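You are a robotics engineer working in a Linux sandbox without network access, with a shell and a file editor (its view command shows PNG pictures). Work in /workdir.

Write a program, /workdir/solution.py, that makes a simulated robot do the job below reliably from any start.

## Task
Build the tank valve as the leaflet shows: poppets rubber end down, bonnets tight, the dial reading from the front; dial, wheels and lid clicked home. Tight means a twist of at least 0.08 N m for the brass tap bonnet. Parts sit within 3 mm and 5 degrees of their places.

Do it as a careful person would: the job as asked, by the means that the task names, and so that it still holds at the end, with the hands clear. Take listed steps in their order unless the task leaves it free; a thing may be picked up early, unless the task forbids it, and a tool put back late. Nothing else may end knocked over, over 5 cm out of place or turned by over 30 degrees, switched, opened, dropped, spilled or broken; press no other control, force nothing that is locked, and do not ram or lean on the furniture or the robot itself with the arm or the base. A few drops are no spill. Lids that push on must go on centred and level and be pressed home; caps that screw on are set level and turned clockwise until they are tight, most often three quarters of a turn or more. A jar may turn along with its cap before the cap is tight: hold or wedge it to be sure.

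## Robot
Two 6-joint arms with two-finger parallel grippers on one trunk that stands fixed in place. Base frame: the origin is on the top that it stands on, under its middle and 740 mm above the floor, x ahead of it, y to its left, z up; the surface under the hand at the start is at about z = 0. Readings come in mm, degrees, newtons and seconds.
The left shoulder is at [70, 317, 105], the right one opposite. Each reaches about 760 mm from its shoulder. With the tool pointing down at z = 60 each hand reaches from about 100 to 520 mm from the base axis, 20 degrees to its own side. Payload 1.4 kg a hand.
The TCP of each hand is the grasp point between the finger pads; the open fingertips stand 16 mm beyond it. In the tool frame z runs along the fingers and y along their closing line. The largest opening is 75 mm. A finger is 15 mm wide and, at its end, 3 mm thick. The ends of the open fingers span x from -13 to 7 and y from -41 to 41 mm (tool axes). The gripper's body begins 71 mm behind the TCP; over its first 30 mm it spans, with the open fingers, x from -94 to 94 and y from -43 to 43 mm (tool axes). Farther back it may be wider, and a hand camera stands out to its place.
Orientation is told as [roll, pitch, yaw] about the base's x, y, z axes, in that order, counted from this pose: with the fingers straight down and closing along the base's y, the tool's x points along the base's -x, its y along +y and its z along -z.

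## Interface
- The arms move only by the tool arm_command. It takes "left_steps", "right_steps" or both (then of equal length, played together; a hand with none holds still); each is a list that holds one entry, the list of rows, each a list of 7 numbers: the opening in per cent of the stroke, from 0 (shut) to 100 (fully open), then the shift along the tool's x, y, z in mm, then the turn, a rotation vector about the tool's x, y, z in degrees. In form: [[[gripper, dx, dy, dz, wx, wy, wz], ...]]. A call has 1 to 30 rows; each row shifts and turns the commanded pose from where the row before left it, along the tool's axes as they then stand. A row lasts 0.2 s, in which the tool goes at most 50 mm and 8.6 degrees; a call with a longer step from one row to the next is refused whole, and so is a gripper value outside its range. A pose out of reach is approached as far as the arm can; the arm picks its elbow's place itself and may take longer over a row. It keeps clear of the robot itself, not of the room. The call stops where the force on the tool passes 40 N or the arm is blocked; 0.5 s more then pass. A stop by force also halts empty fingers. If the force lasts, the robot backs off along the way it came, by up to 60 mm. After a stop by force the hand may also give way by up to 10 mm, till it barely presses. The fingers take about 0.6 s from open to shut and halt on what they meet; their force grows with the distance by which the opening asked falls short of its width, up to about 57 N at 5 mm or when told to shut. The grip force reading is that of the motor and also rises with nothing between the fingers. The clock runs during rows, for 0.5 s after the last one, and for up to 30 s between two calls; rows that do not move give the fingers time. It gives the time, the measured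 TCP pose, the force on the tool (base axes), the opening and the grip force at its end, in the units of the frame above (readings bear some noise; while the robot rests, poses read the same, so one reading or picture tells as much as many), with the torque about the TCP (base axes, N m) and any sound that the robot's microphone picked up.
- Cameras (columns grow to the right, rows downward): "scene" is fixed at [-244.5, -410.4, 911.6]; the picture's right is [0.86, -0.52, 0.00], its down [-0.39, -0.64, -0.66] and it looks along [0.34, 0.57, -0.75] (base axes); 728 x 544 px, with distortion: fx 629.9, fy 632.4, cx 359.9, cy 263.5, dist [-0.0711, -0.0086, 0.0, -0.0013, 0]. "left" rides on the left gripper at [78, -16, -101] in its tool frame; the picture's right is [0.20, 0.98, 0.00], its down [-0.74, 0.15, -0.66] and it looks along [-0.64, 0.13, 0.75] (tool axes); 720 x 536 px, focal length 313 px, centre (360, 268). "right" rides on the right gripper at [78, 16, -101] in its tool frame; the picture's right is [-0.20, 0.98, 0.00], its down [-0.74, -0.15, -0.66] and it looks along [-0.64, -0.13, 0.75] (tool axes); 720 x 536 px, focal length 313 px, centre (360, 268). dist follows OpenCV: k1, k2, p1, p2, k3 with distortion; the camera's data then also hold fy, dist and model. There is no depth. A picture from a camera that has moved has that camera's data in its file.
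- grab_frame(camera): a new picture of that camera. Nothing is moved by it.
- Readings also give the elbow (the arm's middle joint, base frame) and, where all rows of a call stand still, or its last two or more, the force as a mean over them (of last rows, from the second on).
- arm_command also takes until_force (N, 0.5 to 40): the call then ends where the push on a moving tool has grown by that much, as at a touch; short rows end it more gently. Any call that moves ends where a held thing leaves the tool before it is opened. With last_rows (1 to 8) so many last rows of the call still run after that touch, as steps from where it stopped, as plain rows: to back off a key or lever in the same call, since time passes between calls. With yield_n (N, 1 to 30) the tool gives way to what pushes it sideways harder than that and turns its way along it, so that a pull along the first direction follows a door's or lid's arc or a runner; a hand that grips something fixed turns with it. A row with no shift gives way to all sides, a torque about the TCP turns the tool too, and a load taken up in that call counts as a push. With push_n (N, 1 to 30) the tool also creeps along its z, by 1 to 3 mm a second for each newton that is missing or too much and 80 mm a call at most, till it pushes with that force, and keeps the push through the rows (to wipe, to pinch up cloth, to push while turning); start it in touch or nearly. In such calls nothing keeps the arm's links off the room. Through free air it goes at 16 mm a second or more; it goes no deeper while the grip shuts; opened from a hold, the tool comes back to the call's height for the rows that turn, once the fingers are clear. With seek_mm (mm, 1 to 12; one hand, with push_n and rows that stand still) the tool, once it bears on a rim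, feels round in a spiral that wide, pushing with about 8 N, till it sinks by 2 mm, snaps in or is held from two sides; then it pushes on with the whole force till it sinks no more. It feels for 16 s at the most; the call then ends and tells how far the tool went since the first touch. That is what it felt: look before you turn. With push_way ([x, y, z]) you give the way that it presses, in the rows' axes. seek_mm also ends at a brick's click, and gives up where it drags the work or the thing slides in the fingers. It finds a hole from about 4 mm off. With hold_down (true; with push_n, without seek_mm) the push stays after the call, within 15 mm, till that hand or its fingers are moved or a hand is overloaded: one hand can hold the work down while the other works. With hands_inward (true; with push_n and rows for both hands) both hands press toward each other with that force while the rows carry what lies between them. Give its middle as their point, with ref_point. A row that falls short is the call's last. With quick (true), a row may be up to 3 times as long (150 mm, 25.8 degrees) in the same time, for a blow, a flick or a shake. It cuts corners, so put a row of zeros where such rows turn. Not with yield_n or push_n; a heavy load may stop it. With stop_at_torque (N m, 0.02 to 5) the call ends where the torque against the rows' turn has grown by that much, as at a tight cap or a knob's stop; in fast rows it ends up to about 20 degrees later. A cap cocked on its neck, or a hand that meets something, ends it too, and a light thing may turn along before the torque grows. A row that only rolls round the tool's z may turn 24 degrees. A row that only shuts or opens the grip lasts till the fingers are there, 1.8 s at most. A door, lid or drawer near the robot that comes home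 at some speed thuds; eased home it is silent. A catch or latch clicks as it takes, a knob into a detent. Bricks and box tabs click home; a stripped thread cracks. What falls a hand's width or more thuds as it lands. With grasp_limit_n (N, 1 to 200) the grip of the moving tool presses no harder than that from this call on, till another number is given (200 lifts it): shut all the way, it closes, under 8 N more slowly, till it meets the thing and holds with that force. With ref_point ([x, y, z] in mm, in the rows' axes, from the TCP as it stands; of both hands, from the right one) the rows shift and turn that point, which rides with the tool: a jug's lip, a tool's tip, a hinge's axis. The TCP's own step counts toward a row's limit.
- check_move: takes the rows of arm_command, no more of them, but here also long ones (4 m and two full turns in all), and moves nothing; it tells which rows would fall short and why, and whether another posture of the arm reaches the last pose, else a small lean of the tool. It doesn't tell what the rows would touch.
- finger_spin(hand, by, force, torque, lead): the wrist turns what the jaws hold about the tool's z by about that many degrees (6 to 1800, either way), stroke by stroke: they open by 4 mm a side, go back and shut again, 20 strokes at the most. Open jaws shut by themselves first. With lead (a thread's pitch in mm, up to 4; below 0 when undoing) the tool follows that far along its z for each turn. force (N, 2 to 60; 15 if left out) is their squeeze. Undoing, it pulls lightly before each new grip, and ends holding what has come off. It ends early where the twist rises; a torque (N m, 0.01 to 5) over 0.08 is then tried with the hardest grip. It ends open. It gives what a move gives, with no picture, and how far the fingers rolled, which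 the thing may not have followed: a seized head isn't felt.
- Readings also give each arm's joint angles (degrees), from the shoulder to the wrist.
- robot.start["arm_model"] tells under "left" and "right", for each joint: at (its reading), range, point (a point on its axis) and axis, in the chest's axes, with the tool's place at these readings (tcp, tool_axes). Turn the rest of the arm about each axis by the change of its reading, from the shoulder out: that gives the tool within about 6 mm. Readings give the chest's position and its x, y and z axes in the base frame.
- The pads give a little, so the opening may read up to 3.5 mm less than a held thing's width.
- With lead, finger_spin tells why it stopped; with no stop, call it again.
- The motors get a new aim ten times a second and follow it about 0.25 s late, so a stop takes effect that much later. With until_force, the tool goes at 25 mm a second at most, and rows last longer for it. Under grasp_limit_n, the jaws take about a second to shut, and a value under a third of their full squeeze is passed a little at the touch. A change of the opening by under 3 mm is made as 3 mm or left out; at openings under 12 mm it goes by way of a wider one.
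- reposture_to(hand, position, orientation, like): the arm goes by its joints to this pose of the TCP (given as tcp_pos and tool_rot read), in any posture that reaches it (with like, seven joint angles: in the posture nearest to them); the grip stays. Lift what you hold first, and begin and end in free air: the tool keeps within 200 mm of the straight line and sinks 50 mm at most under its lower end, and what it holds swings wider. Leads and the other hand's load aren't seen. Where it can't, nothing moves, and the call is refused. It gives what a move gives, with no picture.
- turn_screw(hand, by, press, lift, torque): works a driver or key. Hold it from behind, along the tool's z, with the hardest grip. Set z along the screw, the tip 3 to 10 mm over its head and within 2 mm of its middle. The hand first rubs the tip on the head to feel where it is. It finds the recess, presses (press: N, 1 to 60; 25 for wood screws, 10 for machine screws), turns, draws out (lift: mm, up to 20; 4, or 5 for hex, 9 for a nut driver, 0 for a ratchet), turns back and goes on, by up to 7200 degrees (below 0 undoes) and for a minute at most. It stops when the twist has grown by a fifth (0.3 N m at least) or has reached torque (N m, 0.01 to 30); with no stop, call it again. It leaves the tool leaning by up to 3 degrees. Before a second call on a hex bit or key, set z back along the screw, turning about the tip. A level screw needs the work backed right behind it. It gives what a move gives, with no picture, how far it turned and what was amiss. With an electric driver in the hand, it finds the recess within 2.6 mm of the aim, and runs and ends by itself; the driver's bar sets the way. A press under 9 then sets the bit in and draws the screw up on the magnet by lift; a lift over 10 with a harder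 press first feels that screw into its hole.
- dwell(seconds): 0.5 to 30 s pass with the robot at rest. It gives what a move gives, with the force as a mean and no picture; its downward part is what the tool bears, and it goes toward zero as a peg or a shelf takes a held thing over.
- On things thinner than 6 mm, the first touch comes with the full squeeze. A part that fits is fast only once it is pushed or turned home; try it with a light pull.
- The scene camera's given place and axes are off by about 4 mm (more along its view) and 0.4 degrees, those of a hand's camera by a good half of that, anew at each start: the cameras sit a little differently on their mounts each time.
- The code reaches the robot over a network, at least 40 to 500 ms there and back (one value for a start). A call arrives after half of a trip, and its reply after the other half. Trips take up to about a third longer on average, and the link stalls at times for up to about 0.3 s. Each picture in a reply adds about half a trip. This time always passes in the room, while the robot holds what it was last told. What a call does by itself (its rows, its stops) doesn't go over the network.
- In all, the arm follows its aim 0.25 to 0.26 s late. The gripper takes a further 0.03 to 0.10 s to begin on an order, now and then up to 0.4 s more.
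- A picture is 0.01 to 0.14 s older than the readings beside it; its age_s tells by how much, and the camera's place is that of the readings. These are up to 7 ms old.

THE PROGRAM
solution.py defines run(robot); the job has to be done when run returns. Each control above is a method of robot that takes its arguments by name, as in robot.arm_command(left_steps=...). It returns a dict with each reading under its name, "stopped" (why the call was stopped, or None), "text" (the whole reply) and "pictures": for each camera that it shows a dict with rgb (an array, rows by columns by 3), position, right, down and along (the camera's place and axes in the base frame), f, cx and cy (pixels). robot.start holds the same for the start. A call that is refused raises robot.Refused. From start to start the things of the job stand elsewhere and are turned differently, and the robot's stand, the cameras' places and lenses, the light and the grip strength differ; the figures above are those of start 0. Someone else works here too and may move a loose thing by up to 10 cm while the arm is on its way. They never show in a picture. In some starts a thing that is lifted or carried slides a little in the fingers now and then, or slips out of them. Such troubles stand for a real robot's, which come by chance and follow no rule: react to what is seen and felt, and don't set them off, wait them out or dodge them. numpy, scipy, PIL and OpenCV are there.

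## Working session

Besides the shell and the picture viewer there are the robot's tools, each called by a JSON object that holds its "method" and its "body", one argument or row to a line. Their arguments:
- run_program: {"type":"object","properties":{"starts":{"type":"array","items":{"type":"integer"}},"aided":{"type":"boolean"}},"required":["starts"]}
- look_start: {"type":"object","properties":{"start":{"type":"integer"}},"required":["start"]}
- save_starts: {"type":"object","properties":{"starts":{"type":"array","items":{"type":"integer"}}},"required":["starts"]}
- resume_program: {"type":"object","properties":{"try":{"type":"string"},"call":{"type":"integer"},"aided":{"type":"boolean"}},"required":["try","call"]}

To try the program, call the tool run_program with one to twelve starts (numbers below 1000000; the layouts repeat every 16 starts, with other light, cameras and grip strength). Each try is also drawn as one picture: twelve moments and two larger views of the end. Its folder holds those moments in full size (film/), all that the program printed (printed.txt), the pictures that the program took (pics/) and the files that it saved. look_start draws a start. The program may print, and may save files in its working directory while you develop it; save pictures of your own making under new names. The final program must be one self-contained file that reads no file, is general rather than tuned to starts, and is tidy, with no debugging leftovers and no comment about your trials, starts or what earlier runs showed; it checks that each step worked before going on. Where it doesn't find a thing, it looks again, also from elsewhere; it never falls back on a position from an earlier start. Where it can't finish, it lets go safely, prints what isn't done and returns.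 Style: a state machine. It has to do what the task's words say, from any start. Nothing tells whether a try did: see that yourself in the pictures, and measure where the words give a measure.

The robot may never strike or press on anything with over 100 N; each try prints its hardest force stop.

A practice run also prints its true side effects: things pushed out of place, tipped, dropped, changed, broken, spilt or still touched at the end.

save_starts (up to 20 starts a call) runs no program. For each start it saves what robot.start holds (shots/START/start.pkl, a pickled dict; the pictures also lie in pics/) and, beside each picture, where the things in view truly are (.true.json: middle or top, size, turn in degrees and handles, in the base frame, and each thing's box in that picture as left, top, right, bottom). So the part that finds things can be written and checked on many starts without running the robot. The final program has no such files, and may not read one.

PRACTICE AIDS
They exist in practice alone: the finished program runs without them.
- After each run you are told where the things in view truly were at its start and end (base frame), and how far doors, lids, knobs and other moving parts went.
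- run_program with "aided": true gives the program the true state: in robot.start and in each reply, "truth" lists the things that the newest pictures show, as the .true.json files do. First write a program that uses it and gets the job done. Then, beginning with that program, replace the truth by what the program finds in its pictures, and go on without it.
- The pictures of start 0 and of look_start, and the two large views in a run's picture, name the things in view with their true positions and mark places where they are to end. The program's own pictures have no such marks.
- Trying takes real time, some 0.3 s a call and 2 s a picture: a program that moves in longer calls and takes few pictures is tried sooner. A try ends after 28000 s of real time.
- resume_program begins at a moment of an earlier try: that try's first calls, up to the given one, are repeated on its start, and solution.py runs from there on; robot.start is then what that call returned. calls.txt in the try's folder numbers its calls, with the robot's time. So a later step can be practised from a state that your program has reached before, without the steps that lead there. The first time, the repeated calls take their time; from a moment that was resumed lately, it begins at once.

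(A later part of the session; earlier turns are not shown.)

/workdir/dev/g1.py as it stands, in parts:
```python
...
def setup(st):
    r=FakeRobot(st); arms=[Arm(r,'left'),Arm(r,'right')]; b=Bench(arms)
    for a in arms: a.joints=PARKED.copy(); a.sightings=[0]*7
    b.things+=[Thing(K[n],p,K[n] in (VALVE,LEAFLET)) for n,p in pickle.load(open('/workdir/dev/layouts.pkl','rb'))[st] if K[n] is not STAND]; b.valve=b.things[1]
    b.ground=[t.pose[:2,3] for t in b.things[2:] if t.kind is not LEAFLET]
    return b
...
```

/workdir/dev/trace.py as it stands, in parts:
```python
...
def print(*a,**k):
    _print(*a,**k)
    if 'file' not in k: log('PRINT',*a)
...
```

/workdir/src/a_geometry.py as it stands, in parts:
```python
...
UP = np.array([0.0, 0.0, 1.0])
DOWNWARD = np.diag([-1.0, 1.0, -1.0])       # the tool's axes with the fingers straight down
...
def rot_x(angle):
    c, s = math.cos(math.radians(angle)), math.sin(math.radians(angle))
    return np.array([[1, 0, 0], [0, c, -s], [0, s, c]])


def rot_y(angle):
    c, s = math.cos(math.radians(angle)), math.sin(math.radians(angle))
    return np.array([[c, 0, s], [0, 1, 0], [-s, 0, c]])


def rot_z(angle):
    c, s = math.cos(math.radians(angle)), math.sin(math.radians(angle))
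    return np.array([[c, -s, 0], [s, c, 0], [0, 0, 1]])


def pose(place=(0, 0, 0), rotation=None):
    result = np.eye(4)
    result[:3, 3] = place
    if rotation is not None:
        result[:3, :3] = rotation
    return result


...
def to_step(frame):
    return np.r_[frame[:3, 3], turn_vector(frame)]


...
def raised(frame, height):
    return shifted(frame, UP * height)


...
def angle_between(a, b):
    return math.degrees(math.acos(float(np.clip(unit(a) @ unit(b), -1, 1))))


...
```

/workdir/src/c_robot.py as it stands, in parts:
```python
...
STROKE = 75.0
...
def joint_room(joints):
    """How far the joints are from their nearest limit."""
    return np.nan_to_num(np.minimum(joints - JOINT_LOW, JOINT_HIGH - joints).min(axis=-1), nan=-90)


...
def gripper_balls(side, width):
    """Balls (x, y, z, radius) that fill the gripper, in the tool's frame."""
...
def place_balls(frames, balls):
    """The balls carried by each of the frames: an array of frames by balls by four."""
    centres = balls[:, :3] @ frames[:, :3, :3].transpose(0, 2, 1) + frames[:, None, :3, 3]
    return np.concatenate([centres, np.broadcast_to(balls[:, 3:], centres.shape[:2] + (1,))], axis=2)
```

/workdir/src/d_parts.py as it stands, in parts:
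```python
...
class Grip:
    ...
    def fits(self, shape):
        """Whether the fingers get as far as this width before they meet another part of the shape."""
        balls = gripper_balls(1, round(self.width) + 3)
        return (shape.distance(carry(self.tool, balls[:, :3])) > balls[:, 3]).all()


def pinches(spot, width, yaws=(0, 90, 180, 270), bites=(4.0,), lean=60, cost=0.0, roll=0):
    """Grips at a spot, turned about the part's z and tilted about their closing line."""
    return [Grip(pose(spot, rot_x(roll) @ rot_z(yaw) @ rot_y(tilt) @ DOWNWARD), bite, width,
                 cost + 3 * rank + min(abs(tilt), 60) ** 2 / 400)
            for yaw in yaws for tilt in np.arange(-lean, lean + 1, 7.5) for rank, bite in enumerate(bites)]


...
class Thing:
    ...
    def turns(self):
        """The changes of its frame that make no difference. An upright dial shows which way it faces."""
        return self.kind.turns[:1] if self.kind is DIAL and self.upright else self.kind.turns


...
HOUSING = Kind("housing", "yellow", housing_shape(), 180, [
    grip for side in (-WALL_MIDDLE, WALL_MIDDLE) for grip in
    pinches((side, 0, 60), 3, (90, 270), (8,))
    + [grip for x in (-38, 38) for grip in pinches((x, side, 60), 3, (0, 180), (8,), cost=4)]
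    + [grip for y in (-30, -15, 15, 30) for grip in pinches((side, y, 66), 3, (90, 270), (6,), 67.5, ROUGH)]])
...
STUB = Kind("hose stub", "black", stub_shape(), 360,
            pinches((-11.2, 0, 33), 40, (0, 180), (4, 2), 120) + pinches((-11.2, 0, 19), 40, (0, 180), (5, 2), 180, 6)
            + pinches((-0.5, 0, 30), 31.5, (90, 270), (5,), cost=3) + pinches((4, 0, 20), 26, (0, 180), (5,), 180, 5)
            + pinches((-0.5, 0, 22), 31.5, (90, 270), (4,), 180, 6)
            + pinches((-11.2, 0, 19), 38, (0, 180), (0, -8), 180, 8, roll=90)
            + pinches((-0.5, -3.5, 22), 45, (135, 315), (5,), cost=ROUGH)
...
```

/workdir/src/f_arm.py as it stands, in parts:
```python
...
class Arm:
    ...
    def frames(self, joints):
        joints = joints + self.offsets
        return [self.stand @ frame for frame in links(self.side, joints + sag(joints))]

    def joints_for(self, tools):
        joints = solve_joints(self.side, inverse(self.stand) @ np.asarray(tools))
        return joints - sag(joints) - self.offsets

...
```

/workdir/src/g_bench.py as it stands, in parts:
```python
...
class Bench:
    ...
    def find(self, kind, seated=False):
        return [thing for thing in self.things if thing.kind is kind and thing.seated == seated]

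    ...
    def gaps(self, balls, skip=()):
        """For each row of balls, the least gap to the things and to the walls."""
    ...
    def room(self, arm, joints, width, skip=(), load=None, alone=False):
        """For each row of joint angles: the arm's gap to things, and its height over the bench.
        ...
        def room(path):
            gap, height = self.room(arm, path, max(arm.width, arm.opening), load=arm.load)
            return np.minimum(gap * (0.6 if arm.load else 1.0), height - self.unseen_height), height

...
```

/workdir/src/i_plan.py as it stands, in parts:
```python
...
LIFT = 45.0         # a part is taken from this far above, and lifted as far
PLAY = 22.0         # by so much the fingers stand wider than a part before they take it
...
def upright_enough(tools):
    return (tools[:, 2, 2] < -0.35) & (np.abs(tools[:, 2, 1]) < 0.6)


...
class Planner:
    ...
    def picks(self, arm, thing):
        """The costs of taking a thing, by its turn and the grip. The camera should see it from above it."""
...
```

```bash
cd /workdir; cat dev/lib.py | head -60; cat > dev/g4.py <<'E'
from g1 import *
b=setup(10); P=Planner(b)
for t in b.things: print(t.kind.name,to_step(t.pose).round())
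for t in b.find(STUB):
    print('stub',to_step(t.pose).round())
    for arm in b.arms:
        tools=np.array([t.pose@g.tool for g in STUB.grips])
        ok=upright_enough(tools)
        r0=joint_room(arm.joints_for(tools)); r1=joint_room(arm.joints_for(raised(tools,LIFT)))
        idx=np.flatnonzero(ok&(r0>0))
        print(' ',arm.name,'upright',ok.sum(),'reach',len(idx),'reach3',(ok&(r0>3)).sum(),'lifted',(ok&(r0>3)&(r1>3)).sum())
        for i in idx:
            g=STUB.grips[i]; w=min(g.width+PLAY,STROKE); j=arm.joints_for(tools[i])
            gap,h=b.room(arm,j,w,(),alone=True)
            *body,tl=arm.frames(j); balls=place_balls(tl,gripper_balls(arm.side,round(w)))
            per={o.kind.name:float(b.gaps(balls,[x for x in b.things if x is not o])[0].round(1)) for o in b.things}
            per={k:v for k,v in per.items() if v<3}
            print('     w',g.width,'bite',g.bite,'z',g.spot[2,3],'tilt',round(angle_between(tools[i][:3,2],-UP)),'roll',round(tools[i][2,1],2),'room',r0[i].round(1),r1[i].round(1),'gap',gap.round(1),h.round(1),per,j.round()[0])
E
cd dev; OMP_NUM_THREADS=1 python3 g4.py
```

```text
"""loads src/*.py into this namespace + dev helpers"""
import glob,json,pickle,os,sys,time
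for _f in sorted(glob.glob('/workdir/src/*.py')):
    exec(compile(open(_f).read(),_f,'exec'))
np.set_printoptions(precision=2, suppress=True, linewidth=220)
def loadpic(f):
    d=json.load(open(f[:-4]+'.json')); d['rgb']=cv2.imread(f)[...,::-1].copy(); return d
def overlay(view,items,crop=None,sc=3,gamma=0.8,pad=12,size=None):
    """items: (shape, placed in camera frame[, colour])"""
    outs=[view.outline(it[0],it[1],gap=4/sc)[1] for it in items]
    if crop is None:
        a=np.vstack(outs)
        if len(a)==0: a=np.array([[360,200.]])
        crop=np.r_[np.maximum(a.min(0)-pad,0),np.minimum(a.max(0)+pad,view.rgb.shape[1::-1])].astype(int)
    crop=np.array(crop)
    if size: sc=size/max(crop[2]-crop[0],crop[3]-crop[1])
    im=cv2.resize(view.rgb[crop[1]:crop[3],crop[0]:crop[2],::-1],None,fx=sc,fy=sc,interpolation=cv2.INTER_CUBIC if sc>=1 else cv2.INTER_AREA)
    im=(255*(im/255.)**gamma).astype(np.uint8)
    for it,px in zip(items,outs):
        for u in (px-crop[:2]+.5)*sc-.5:
            x,y=int(round(u[0])),int(round(u[1]))
            if 0<=x<im.shape[1] and 0<=y<im.shape[0]: im[y,x]=it[2] if len(it)>2 else (255,255,0)
    return im
def montage(ims,cols,out,labels=None):
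    H=max(i.shape[0] for i in ims);W=max(i.shape[1] for i in ims)
    M=np.zeros(((len(ims)+cols-1)//cols*H,cols*W,3),np.uint8)
    for k,i in enumerate(ims):
        M[k//cols*H:k//cols*H+i.shape[0],k%cols*W:k%cols*W+i.shape[1]]=i
        if labels: cv2.putText(M,str(labels[k]),(k%cols*W+2,k//cols*H+12),0,0.42,(0,255,255),1)
    cv2.imwrite(out,M)
def truth(st):
    T={}
    for f in glob.glob(f'/workdir/shots/{st}/pics/*.true.json'):
        for t in json.load(open(f))['things']: T[t['name'],tuple(t['centre'])]=t
    return list(T.values())
def mkview(d):
    v=View(dict(rgb=d['rgb'],f=313,cx=360,cy=268,right=[1,0,0],down=[0,1,0],along=[0,0,1],position=[0,0,0]))
    v.camera=d['camera']; v.joints=d['joints']; v.hand=[(gripper_shape(round(d['width'])),inverse(d['mount']),1.5)]; v.tag=d['tag']; v.h=d['h']
    return v
def cropat(v,p,rmm,size=260,g=0.7):
    c=v.project(np.array([p],float))[0]; r=rmm*313/norm(v.camera[:3,3]-p)
    M=np.array([[-2*r/size,0,c[0]+r],[0,-2*r/size,c[1]+r]])
    im=cv2.warpAffine(v.rgb[...,::-1],M,(size,size),flags=cv2.INTER_CUBIC|cv2.WARP_INVERSE_MAP)
    return (255*(im/255.)**g).astype(np.uint8)
class FakeRobot:
    def __init__(s,st): s.start=pickle.load(open(f'/workdir/shots/{st}/start.pkl','rb'))
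def recal(path,st,log=False):
    """redo the calibration of a data.pkl; returns data with new cameras"""
    D=pickle.load(open(path,'rb')); r=FakeRobot(st%16); arms=[Arm(r,'left'),Arm(r,'right')]; valve=Thing(VALVE,D['valve']); cal=Calibration(arms,valve)
    for a in arms: a.sightings=list(D['cal'][a.name][1]); a.tcp_seen=D['cal'][a.name][2]
    t=time.time(); cal.errors=least_squares(cal.misses,cal.errors,loss='soft_l1',f_scale=2,x_scale=cal.SPREAD,ftol=1e-3).x; m=cal.misses(cal.errors)
    if log: print('cal %.2fs'%(time.time()-t),'cost',(m**2).sum().round(),len(m)-len(cal.errors),cal.errors.round(2))
    for d in D['views']:
        a=arms[d['h']=='right']; d['camera']=a.frames(d['joints'])[-1][0]@a.mount; d['mount']=a.mount
    D['valve']=valve.pose; D['arms']=arms
    return D
KINDS={'tap poppet':POPPET,'brass tap bonnet':BONNET,'gauge magnet rotor':ROTOR,'level dial':DIAL,'red hand wheel':RED_WHEEL,'green hand wheel':GREEN_WHEEL,'yellow valve housing':HOUSING,'vent hose stub':STUB,'clear housing lid':LID,'small drilled block':BLOCK,'tank valve leaflet':LEAFLET}
def thing_of(t):
    k=KINDS[t['name']]; base=flat(*t['centre'][:2],t['foot_top_z'][0],t['yaw']+{DIAL:90,HOUSING:90,LEAFLET:90}.get(k,0))
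    if t['tilt']>45: base=base@k.rests[1]
robot's stand [0. 0. 0. 0. 0. 0.]
valve [501. -85.   0.   0.   0.  90.]
leaflet [593. 238.   0.   0.   0.  86.]
poppet [ 372. -285.   10.    0.    0.  -28.]
poppet [ 408. -304.   10.    0.    0.  -28.]
rotor [ 254. -361.    0.   -0.   -0.  -95.]
housing [753.  14.   0.   0.   0. -81.]
hose stub [ 615. -125.    0.   -0.   -0. -141.]
hose stub [ 750. -116.    0.   -0.   -0. -120.]
bonnet [ 221. -121.    0.    0.    0.  -10.]
red wheel [318. -23.   0.   0.   0. 114.]
bonnet [ 122. -154.   11.   73.   67.  -73.]
green wheel [ 313. -101.    0.    0.    0.  157.]
dial [109. -92.   0.   0.   0.  89.]
lid [221. 137.   0.   0.   0.  46.]
drilled block [ 390. -294.    0.    0.    0.  -28.]
stub [ 615. -125.    0.   -0.   -0. -141.]
  left upright 304 reach 4 reach3 4 lifted 3
     w 31.5 bite 5 z 30.0 tilt 60 roll 0.0 room 28.2 18.4 gap [-16.8] [0.3] {'valve': -16.8} [34. 64. 45. 11. 76. -9.]
     w 31.5 bite 4 z 22.0 tilt 68 roll 0.0 room 44.6 40.4 gap [-18.5] [-27.] {'valve': -18.5} [34. 60. 62. -9. 74. -7.]
     w 31.5 bite 4 z 22.0 tilt 60 roll 0.0 room 29.9 21.5 gap [-15.1] [-7.2] {'valve': -15.1} [34. 64. 47.  9. 76. -9.]
     w 45 bite 5 z 22.0 tilt 60 roll 0.0 room 4.1 -90.0 gap [-15.6] [-7.7] {'valve': -15.6} [ 44.  76.  21.  28. 122.  21.]
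  right upright 304 reach 36 reach3 36 lifted 30
     w 40 bite 4 z 33.0 tilt 68 roll 0.0 room 62.4 62.4 gap [-5.6] [-16.] {'valve': -5.6} [ 11.  37. 100. -23.  64. -11.]
     w 40 bite 2 z 33.0 tilt 68 roll 0.0 room 62.3 62.3 gap [-5.] [-15.3] {'valve': -5.0} [ 11.  37. 101. -23.  64. -11.]
     w 40 bite 4 z 33.0 tilt 60 roll 0.0 room 64.8 64.8 gap [-4.9] [3.8] {'valve': -4.9} [ 12.  38.  92.  -8.  67. -14.]
     w 40 bite 2 z 33.0 tilt 60 roll 0.0 room 64.7 64.7 gap [-4.5] [4.8] {'valve': -4.5} [ 12.  38.  92.  -8.  67. -14.]
     w 40 bite 4 z 33.0 tilt 52 roll 0.0 room 64.8 58.8 gap [-2.8] [24.1] {'valve': -2.8} [ 13.  40.  82.   8.  70. -17.]
     w 40 bite 2 z 33.0 tilt 52 roll 0.0 room 65.2 59.1 gap [-1.9] [25.3] {'valve': -1.9} [ 13.  40.  82.   8.  69. -17.]
     w 40 bite 4 z 33.0 tilt 45 roll 0.0 room 52.1 44.0 gap [-1.4] [26.2] {'valve': -1.4} [ 14.  45.  69.  23.  73. -18.]
     w 40 bite 2 z 33.0 tilt 45 roll 0.0 room 52.5 44.4 gap [-1.5] [27.6] {'valve': -1.5} [ 14.  45.  69.  23.  72. -18.]
     w 40 bite 4 z 33.0 tilt 38 roll 0.0 room 35.0 21.7 gap [-0.8] [26.4] {'valve': -0.8} [ 15.  52.  52.  40.  76. -19.]
     w 40 bite 2 z 33.0 tilt 38 roll 0.0 room 35.4 22.1 gap [-1.2] [28.] {'valve': -1.2} [ 15.  52.  52.  40.  76. -20.]
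     w 40 bite 5 z 19.0 tilt 68 roll 0.0 room 62.4 62.4 gap [-12.2] [-30.4] {'valve': -12.2} [ 11.  39. 101. -26.  64. -11.]
     w 40 bite 2 z 19.0 tilt 68 roll 0.0 room 62.3 62.3 gap [-13.] [-29.3] {'valve': -13.0} [ 11.  39. 101. -26.  64. -11.]
     w 40 bite 5 z 19.0 tilt 60 roll 0.0 room 64.9 64.9 gap [-11.] [-10.7] {'valve': -11.0} [ 12.  40.  93. -10.  67. -14.]
     w 40 bite 2 z 19.0 tilt 60 roll 0.0 room 64.7 64.7 gap [-10.9] [-9.2] {'valve': -10.9} [ 12.  39.  93. -10.  67. -14.]
     w 40 bite 5 z 19.0 tilt 52 roll 0.0 room 66.1 60.7 gap [-11.3] [9.5] {'valve': -11.3} [ 13.  42.  83.   5.  70. -16.]
     w 40 bite 2 z 19.0 tilt 52 roll 0.0 room 66.7 61.3 gap [-10.9] [11.3] {'valve': -10.9} [ 13.  41.  84.   5.  69. -17.]
     w 40 bite 5 z 19.0 tilt 45 roll 0.0 room 53.8 46.7 gap [-10.] [11.4] {'valve': -10.0} [ 14.  46.  71.  20.  73. -18.]
     w 40 bite 2 z 19.0 tilt 45 roll 0.0 room 54.4 47.2 gap [-8.5] [13.6] {'valve': -8.5} [ 14.  45.  71.  21.  72. -18.]
     w 40 bite 5 z 19.0 tilt 38 roll 0.0 room 37.6 26.6 gap [-8.5] [11.6] {'valve': -8.5} [ 15.  53.  55.  37.  76. -19.]
     w 40 bite 2 z 19.0 tilt 38 roll 0.0 room 38.2 27.2 gap [-6.8] [14.] {'valve': -6.8} [ 15.  52.  55.  37.  76. -20.]
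     w 40 bite 5 z 19.0 tilt 30 roll 0.0 room 5.7 -90.0 gap [-7.] [11.9] {'valve': -7.0} [ 16.  68.  23.  61.  79. -20.]
     w 40 bite 2 z 19.0 tilt 30 roll 0.0 room 7.1 -90.0 gap [-5.7] [14.5] {'valve': -5.7} [ 16.  67.  24.  61.  79. -20.]
     w 26 bite 5 z 20.0 tilt 68 roll 0.0 room 61.0 61.6 gap [-13.2] [-29.4] {'valve': -13.2} [ 10.  37. 105. -27.  64. -12.]
     w 26 bite 5 z 20.0 tilt 60 roll 0.0 room 64.1 64.1 gap [-10.4] [-9.7] {'valve': -10.4} [ 11.  37.  97. -12.  66. -15.]
     w 26 bite 5 z 20.0 tilt 52 roll 0.0 room 67.0 65.6 gap [-11.7] [10.5] {'valve': -11.7} [ 12.  39.  88.   3.  69. -17.]
     w 26 bite 5 z 20.0 tilt 45 roll 0.0 room 59.5 52.8 gap [-9.7] [12.4] {'valve': -9.7} [ 13.  43.  76.  18.  72. -19.]
     w 26 bite 5 z 20.0 tilt 38 roll 0.0 room 45.1 35.8 gap [-8.9] [12.6] {'valve': -8.9} [ 14.  48.  62.  34.  75. -20.]
     w 31.5 bite 4 z 22.0 tilt 68 roll 0.0 room 6.1 -90.0 gap [-18.5] [-27.1] {'valve': -18.5} [ 32.  74.  23.  66. 157.  73.]
     w 31.5 bite 4 z 22.0 tilt 68 roll 0.0 room 9.9 -90.0 gap [-39.8] [-37.8] {'valve': -39.8} [ 36.  81.  27.  63. 158. -99.]
     w 45 bite 5 z 22.0 tilt 60 roll 0.0 room 61.9 61.9 gap [-15.6] [-7.7] {'valve': -15.6} [ 24.  38.  95. -10. 116.  16.]
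     w 45 bite 5 z 22.0 tilt 52 roll 0.0 room 65.0 63.2 gap [-12.9] [12.5] {'valve': -12.9} [ 23.  40.  86.   5. 113.  19.]
     w 45 bite 5 z 22.0 tilt 45 roll 0.0 room 57.0 50.0 gap [-14.2] [14.4] {'valve': -14.2} [ 22.  44.  74.  20. 110.  21.]
     w 45 bite 5 z 22.0 tilt 38 roll 0.0 room 42.2 32.1 gap [-11.] [14.6] {'valve': -11.0} [ 21.  50.  59.  36. 106.  22.]
     w 45 bite 5 z 22.0 tilt 30 roll 0.0 room 19.0 -90.0 gap [-4.4] [14.9] {'valve': -4.4} [ 20.  61.  36.  55. 103.  23.]
     w 45 bite 5 z 22.0 tilt 52 roll 0.0 room 9.6 -90.0 gap [-9.8] [-10.8] {'valve': -9.8} [  1.  76.  27.  68.  38. 101.]
     w 45 bite 5 z 22.0 tilt 60 roll 0.0 room 16.5 8.2 gap [-9.8] [-24.8] {'valve': -9.8} [ -0.  75.  34.  60.  30. 101.]
stub [ 750. -116.    0.   -0.   -0. -120.]
  left upright 304 reach 0 reach3 0 lifted 0
  right upright 304 reach 1 reach3 1 lifted 1
     w 45 bite 5 z 22.0 tilt 60 roll 0.0 room 22.9 11.4 gap [-11.8] [-7.7] {'valve': -5.8} [15. 68. 40. 12. 90.  0.]
```

View /workdir/runs/022_start10/pics/000_scene.png

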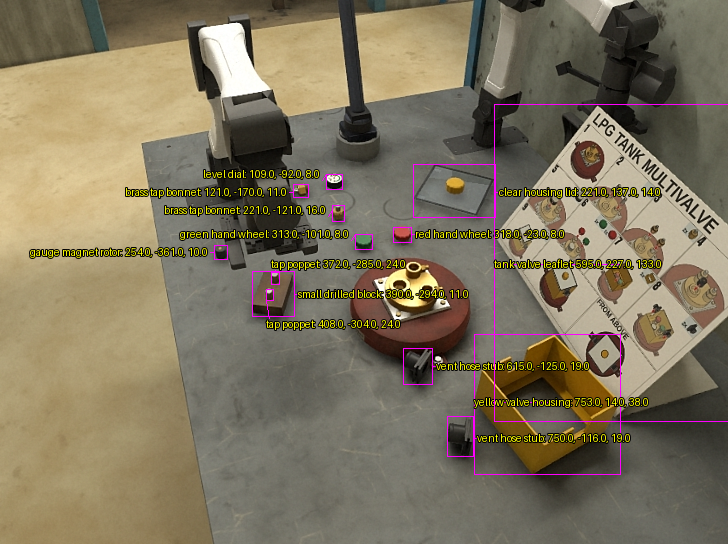

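```bash
cd /workdir; cat > dev/g5.py <<'E'
from g1 import *
b=setup(10); P=Planner(b)
near,far=b.find(STUB); b.things.remove(near)
arm=b.arms[1]
for z,bite in ((22,5),(22,3),(25,3)):
  for tilt in range(50,61,2):
    g=Grip(pose((-0.5,-3.5,z),rot_z(135)@rot_y(-tilt)@DOWNWARD),bite,45,0)
    tool=far.pose@g.tool
    w=55
    j=arm.joints_for([raised(tool,h) for h in (0,15,25,45)])
    if joint_room(j)[0]<-50: print(z,bite,tilt,'no'); continue
    gap,h=b.room(arm,j[:1],w,(),alone=True)
    print(z,bite,tilt,g.fits(STUB.shape),'room',joint_room(j).round(),'gap',gap.round(1),h.round(1),j[0].round())
print(gripper_balls(1,50)[-14:])
H=b.find(HOUSING)[0]
for arm in b.arms:
    c=P.picks(arm,H)
    for t,i in zip(*np.nonzero(c<np.inf)):
        g=HOUSING.grips[i]; tool=H.pose@H.turns[t]@g.tool; j=arm.joints_for([tool,raised(tool,45)])
        print(arm.name,c[t,i].round(),g.spot[:3,3],'tilt',round(angle_between(tool[:3,2],-UP)),tool[:3,3].round(),joint_room(j).round(),b.room(arm,j,25,(),alone=True),j[0].round())
E
cd dev; OMP_NUM_THREADS=1 python3 g5.py
```

```text
22 5 50 no
22 5 52 no
22 5 54 no
22 5 56 no
22 5 58 True room [ 15.  10.   6. -90.] gap [-5.9] [-2.3] [15. 71. 32. 18. 90.  0.]
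22 5 60 True room [23. 20. 18. 11.] gap [-5.8] [-7.7] [15. 68. 40. 12. 90.  0.]
22 3 50 no
22 3 52 no
22 3 54 no
22 3 56 True room [  3. -90. -90. -90.] gap [-7.2] [4.2] [15. 76. 20. 27. 90.  0.]
22 3 58 True room [ 17.  13.   9. -90.] gap [-7.1] [-1.2] [15. 70. 34. 17. 90.  0.]
22 3 60 True room [24. 22. 20. 14.] gap [-7.1] [-6.7] [15. 67. 41. 11. 90.  0.]
25 3 50 no
25 3 52 no
25 3 54 no
25 3 56 True room [  0. -90. -90. -90.] gap [-7.2] [7.2] [15. 77. 17. 29. 90.  0.]
25 3 58 True room [ 16.  12.   8. -90.] gap [-7.] [1.8] [15. 70. 33. 18. 90.  0.]
25 3 60 True room [24. 21. 19. 13.] gap [-7.1] [-3.7] [15. 67. 41. 12. 90.  0.]
[[ -44.      0.   -170.     33.  ]
 [   0.      0.   -109.      6.  ]
 [  15.      3.   -109.      6.  ]
 [  30.      6.   -109.      6.  ]
 [  45.      9.   -109.      6.  ]
 [  60.     12.   -109.      6.  ]
 [  95.23   13.43 -110.62    8.  ]
 [  87.51   11.84 -101.58    8.  ]
 [  86.37   11.59 -118.51    8.  ]
 [  78.65   10.   -109.46    8.  ]
 [  92.79   25.18 -110.63    8.  ]
 [  85.07   23.59 -101.59    8.  ]
 [  83.94   23.34 -118.52    8.  ]
 [  76.22   21.75 -109.47    8.  ]]
left 70.0 [-66.7 -15.   66. ] tilt 68 [719.  76.  70.] [23.  9.] (array([ 2.  , 27.85]), array([16.18, 61.18])) [ 25.  65.  40.  10. 121.  15.]
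left 70.0 [66.7 15.  66. ] tilt 68 [719.  76.  70.] [23.  9.] (array([ 2.  , 27.85]), array([16.18, 61.18])) [ 25.  65.  40.  10. 121.  15.]
```

```bash
cd /workdir; cat > dev/g5.py <<'E'
from g1 import *
b=setup(10); P=Planner(b)
near,far=b.find(STUB)
arm=b.arms[1]
for t in (near,far):
  if t is far: b.things.remove(near)
  print(to_step(t.pose))
  for x in (4,7):
   for roll in (-36,-30,-22,-15,15,22,30,36):
    for g in pinches((x,0,20),26,(0,180),(4,),60,0,roll):
      tool=t.pose@g.tool
      j=arm.joints_for([raised(tool,h) for h in (0,15,25,45)])
      if joint_room(j)[0]<2 or not g.fits(STUB.shape): continue
      gap,h=b.room(arm,j[:1],38,(),alone=True)
      if min(gap[0],h[0])>-2: print(x,roll,'tilt',round(angle_between(tool[:3,2],-UP)),'room',joint_room(j).round(),'gap',gap.round(1),h.round(1),j[0].round())
E
cd dev; OMP_NUM_THREADS=1 python3 g5.py
```

```text
[ 615. -125.    0.   -0.   -0. -141.]
4 -36 tilt 66 room [40. 40. 40. 40.] gap [-0.6] [1.8] [ 4. 47. 84. -5. 42. 11.]
4 -36 tilt 60 room [39. 39. 39. 39.] gap [1.3] [1.9] [ 4. 52. 70. 16. 41.  3.]
4 -36 tilt 55 room [33. 30. 28. 23.] gap [1.6] [2.] [ 4. 60. 50. 39. 42. -5.]
4 -30 tilt 58 room [44. 44. 44. 44.] gap [-0.8] [3.4] [ 5. 49. 73. 15. 46. -1.]
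4 -30 tilt 52 room [38. 35. 34. 29.] gap [0.5] [3.5] [ 6. 56. 55. 36. 47. -7.]
4 -22 tilt 49 room [44. 42. 40. 36.] gap [-1.6] [5.8] [  7.  52.  61.  31.  53. -10.]
4 -22 tilt 43 room [ 20.  15.  10. -90.] gap [-1.] [6.1] [  8.  63.  37.  53.  55. -15.]
7 -36 tilt 66 room [40. 40. 40. 40.] gap [-1.4] [1.8] [ 3. 47. 85. -5. 42. 11.]
7 -36 tilt 60 room [39. 39. 39. 39.] gap [-0.1] [1.9] [ 4. 51. 71. 16. 41.  2.]
7 -36 tilt 55 room [34. 32. 30. 25.] gap [-0.] [2.] [ 4. 59. 51. 38. 42. -5.]
7 -30 tilt 58 room [44. 44. 44. 44.] gap [-1.9] [3.4] [ 5. 48. 74. 15. 46. -1.]
7 -30 tilt 52 room [39. 37. 35. 31.] gap [-1.1] [3.5] [ 5. 55. 56. 35. 46. -8.]
7 -30 tilt 47 room [  3. -90. -90. -90.] gap [-1.3] [3.8] [  6.  72.  20.  64.  48. -13.]
[ 750. -116.    0.   -0.   -0. -120.]
4 30 tilt 58 room [19. 16. 13.  2.] gap [2.6] [0.3] [ 12.  70.  36.  19.  67. -51.]
4 36 tilt 60 room [31. 29. 28. 24.] gap [2.6] [-2.] [ 12.  65.  48.   8.  70. -54.]
4 36 tilt 55 room [19. 16. 13.  2.] gap [2.2] [2.] [ 14.  69.  36.  20.  78. -55.]
7 30 tilt 58 room [21. 18. 16.  8.] gap [5.6] [0.3] [ 11.  68.  38.  18.  67. -51.]
7 36 tilt 60 room [33. 31. 30. 26.] gap [5.6] [-2.] [ 12.  64.  50.   7.  70. -55.]
7 36 tilt 55 room [22. 19. 16.  8.] gap [5.2] [2.] [ 14.  68.  39.  19.  77. -55.]
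```

```bash
cd /workdir; cat > dev/g5.py <<'E'
from g1 import *
b=setup(10); P=Planner(b)
near,far=b.find(STUB)
arm=b.arms[1]
b.things.remove(near)
res=[]
G=[];L=[]
for x in (4,8):
  for roll in range(-48,49,4):
    for yaw in (-15,-8,0,8,15,165,172,180,188,195):
      for tilt in range(-65,66,3):
        G.append(Grip(pose((x,0,20),rot_x(roll)@rot_z(yaw)@rot_y(tilt)@DOWNWARD),4,26,0)); L.append((x,roll,yaw,tilt))
tools=np.array([far.pose@g.tool for g in G])
r=np.minimum(joint_room(arm.joints_for(tools)),joint_room(arm.joints_for(raised(tools,20))))
for i in np.flatnonzero((r>3)&(tools[:,2,2]<-0.35)):
    g=G[i]
    if not g.fits(STUB.shape): continue
    j=arm.joints_for([raised(tools[i],h) for h in (0,20,45)])
    gap,h=b.room(arm,j[:1],36,(),alone=True)
    res.append((min(gap[0],h[0]),L[i],round(angle_between(tools[i][:3,2],-UP)),tools[i][2,1].round(2),joint_room(j).round(),gap.round(1),h.round(1),j[0].round()))
res.sort(key=lambda x:-x[0])
for x in res[:25]: print(*x[1:])
print()
for x in [x for x in res if x[1][2] in (0,180)][:15]: print(*x[1:])
E
cd dev; OMP_NUM_THREADS=1 python3 g5.py
```

```text
(8, 28, 172, -47) 56 -0.46 [20. 16.  5.] [3.6] [4.2] [ 13.  68.  37.  18.  76. -44.]
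(8, 32, 172, -44) 56 -0.52 [23. 19. 11.] [3.5] [3.5] [ 15.  67.  40.  17.  80. -46.]
(8, 32, 180, -47) 55 -0.53 [ 16.   9. -90.] [5.2] [3.5] [ 13.  70.  33.  23.  73. -53.]
(8, 32, 180, -50) 57 -0.53 [22. 18. 10.] [5.2] [3.4] [ 12.  68.  39.  18.  70. -53.]
(8, 32, 172, -41) 54 -0.52 [ 14.   7. -90.] [3.4] [3.6] [ 15.  71.  31.  24.  83. -46.]
(8, 36, 188, -50) 54 -0.58 [ 14.   6. -90.] [3.8] [2.7] [ 12.  71.  31.  26.  68. -62.]
(8, 36, 188, -53) 56 -0.58 [ 19.  14. -90.] [3.9] [2.6] [ 11.  69.  36.  22.  65. -62.]
(8, 36, 8, 34) 44 0.58 [  4.   4. -90.] [3.9] [2.6] [  9.  73.  29.  33.  80. 114.]
(8, 36, 180, -44) 54 -0.59 [20. 16.  5.] [5.2] [2.6] [ 14.  68.  37.  20.  78. -55.]
(8, 36, 172, -44) 58 -0.58 [31. 28. 23.] [3.5] [2.6] [ 15.  64.  48.   9.  83. -48.]
(8, 36, 188, -56) 59 -0.58 [22. 18. 10.] [3.9] [2.6] [ 10.  68.  39.  18.  62. -62.]
(8, 36, 180, -47) 57 -0.59 [26. 22. 16.] [5.2] [2.6] [ 14.  66.  43.  15.  75. -55.]
(8, 36, 180, -50) 59 -0.59 [30. 27. 23.] [5.2] [2.5] [ 13.  65.  47.  11.  72. -55.]
(4, 32, 180, -50) 57 -0.53 [19. 15.  3.] [2.5] [3.4] [ 13.  69.  36.  19.  70. -53.]
(4, 36, 180, -50) 59 -0.59 [28. 25. 20.] [2.5] [2.5] [ 13.  66.  45.  11.  72. -55.]
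(8, 40, 8, 25) 43 0.64 [  4.   4. -90.] [3.9] [2.5] [ 12.  71.  32.  34.  93. 114.]
(4, 36, 180, -47) 57 -0.59 [23. 20. 12.] [2.3] [2.6] [ 14.  67.  40.  16.  76. -55.]
(8, 40, 8, 28) 44 0.64 [5. 5. 1.] [3.9] [2.2] [ 11.  69.  36.  30.  89. 113.]
(4, 36, 180, -44) 54 -0.59 [ 17.  12. -90.] [2.2] [2.6] [ 15.  70.  34.  22.  79. -55.]
(8, 44, 8, 19) 45 0.69 [  4.   4. -90.] [4.] [2.1] [ 14.  69.  35.  32. 102. 114.]
(8, 40, 188, -44) 52 -0.64 [ 15.   9. -90.] [3.5] [2.1] [ 14.  70.  32.  26.  77. -64.]
(8, 40, 195, -59) 58 -0.62 [ 13.   5. -90.] [2.2] [2.] [ 10.  73.  30.  26.  57. -71.]
(8, 40, 8, 31) 45 0.64 [5. 5. 5.] [3.9] [2.] [ 10.  69.  39.  27.  86. 113.]
(8, 40, 195, -62) 60 -0.62 [ 14.   8. -90.] [2.4] [2.] [  9.  72.  31.  24.  54. -71.]
(8, 40, 188, -47) 54 -0.64 [21. 16.  6.] [3.6] [2.] [ 14.  68.  38.  21.  74. -64.]

(8, 32, 180, -47) 55 -0.53 [ 16.   9. -90.] [5.2] [3.5] [ 13.  70.  33.  23.  73. -53.]
(8, 32, 180, -50) 57 -0.53 [22. 18. 10.] [5.2] [3.4] [ 12.  68.  39.  18.  70. -53.]
(8, 36, 180, -44) 54 -0.59 [20. 16.  5.] [5.2] [2.6] [ 14.  68.  37.  20.  78. -55.]
(8, 36, 180, -47) 57 -0.59 [26. 22. 16.] [5.2] [2.6] [ 14.  66.  43.  15.  75. -55.]
(8, 36, 180, -50) 59 -0.59 [30. 27. 23.] [5.2] [2.5] [ 13.  65.  47.  11.  72. -55.]
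(4, 32, 180, -50) 57 -0.53 [19. 15.  3.] [2.5] [3.4] [ 13.  69.  36.  19.  70. -53.]
(4, 36, 180, -50) 59 -0.59 [28. 25. 20.] [2.5] [2.5] [ 13.  66.  45.  11.  72. -55.]
(4, 36, 180, -47) 57 -0.59 [23. 20. 12.] [2.3] [2.6] [ 14.  67.  40.  16.  76. -55.]
(4, 36, 180, -44) 54 -0.59 [ 17.  12. -90.] [2.2] [2.6] [ 15.  70.  34.  22.  79. -55.]
(8, 40, 180, -38) 53 -0.64 [ 17.  11. -90.] [4.7] [1.9] [ 17.  70.  34.  23.  87. -56.]
(4, 40, 180, -38) 53 -0.64 [ 13.   5. -90.] [1.9] [1.9] [ 17.  72.  30.  25.  87. -56.]
(8, 40, 180, -41) 55 -0.64 [24. 20. 13.] [5.2] [1.8] [ 16.  67.  41.  17.  84. -56.]
(4, 40, 180, -41) 55 -0.64 [21. 17.  8.] [2.] [1.8] [ 16.  68.  38.  18.  84. -56.]
(8, 40, 180, -44) 57 -0.64 [29. 26. 21.] [5.2] [1.8] [ 15.  65.  46.  12.  81. -57.]
(4, 40, 180, -44) 57 -0.64 [27. 24. 18.] [2.2] [1.8] [ 15.  66.  44.  13.  81. -57.]
```

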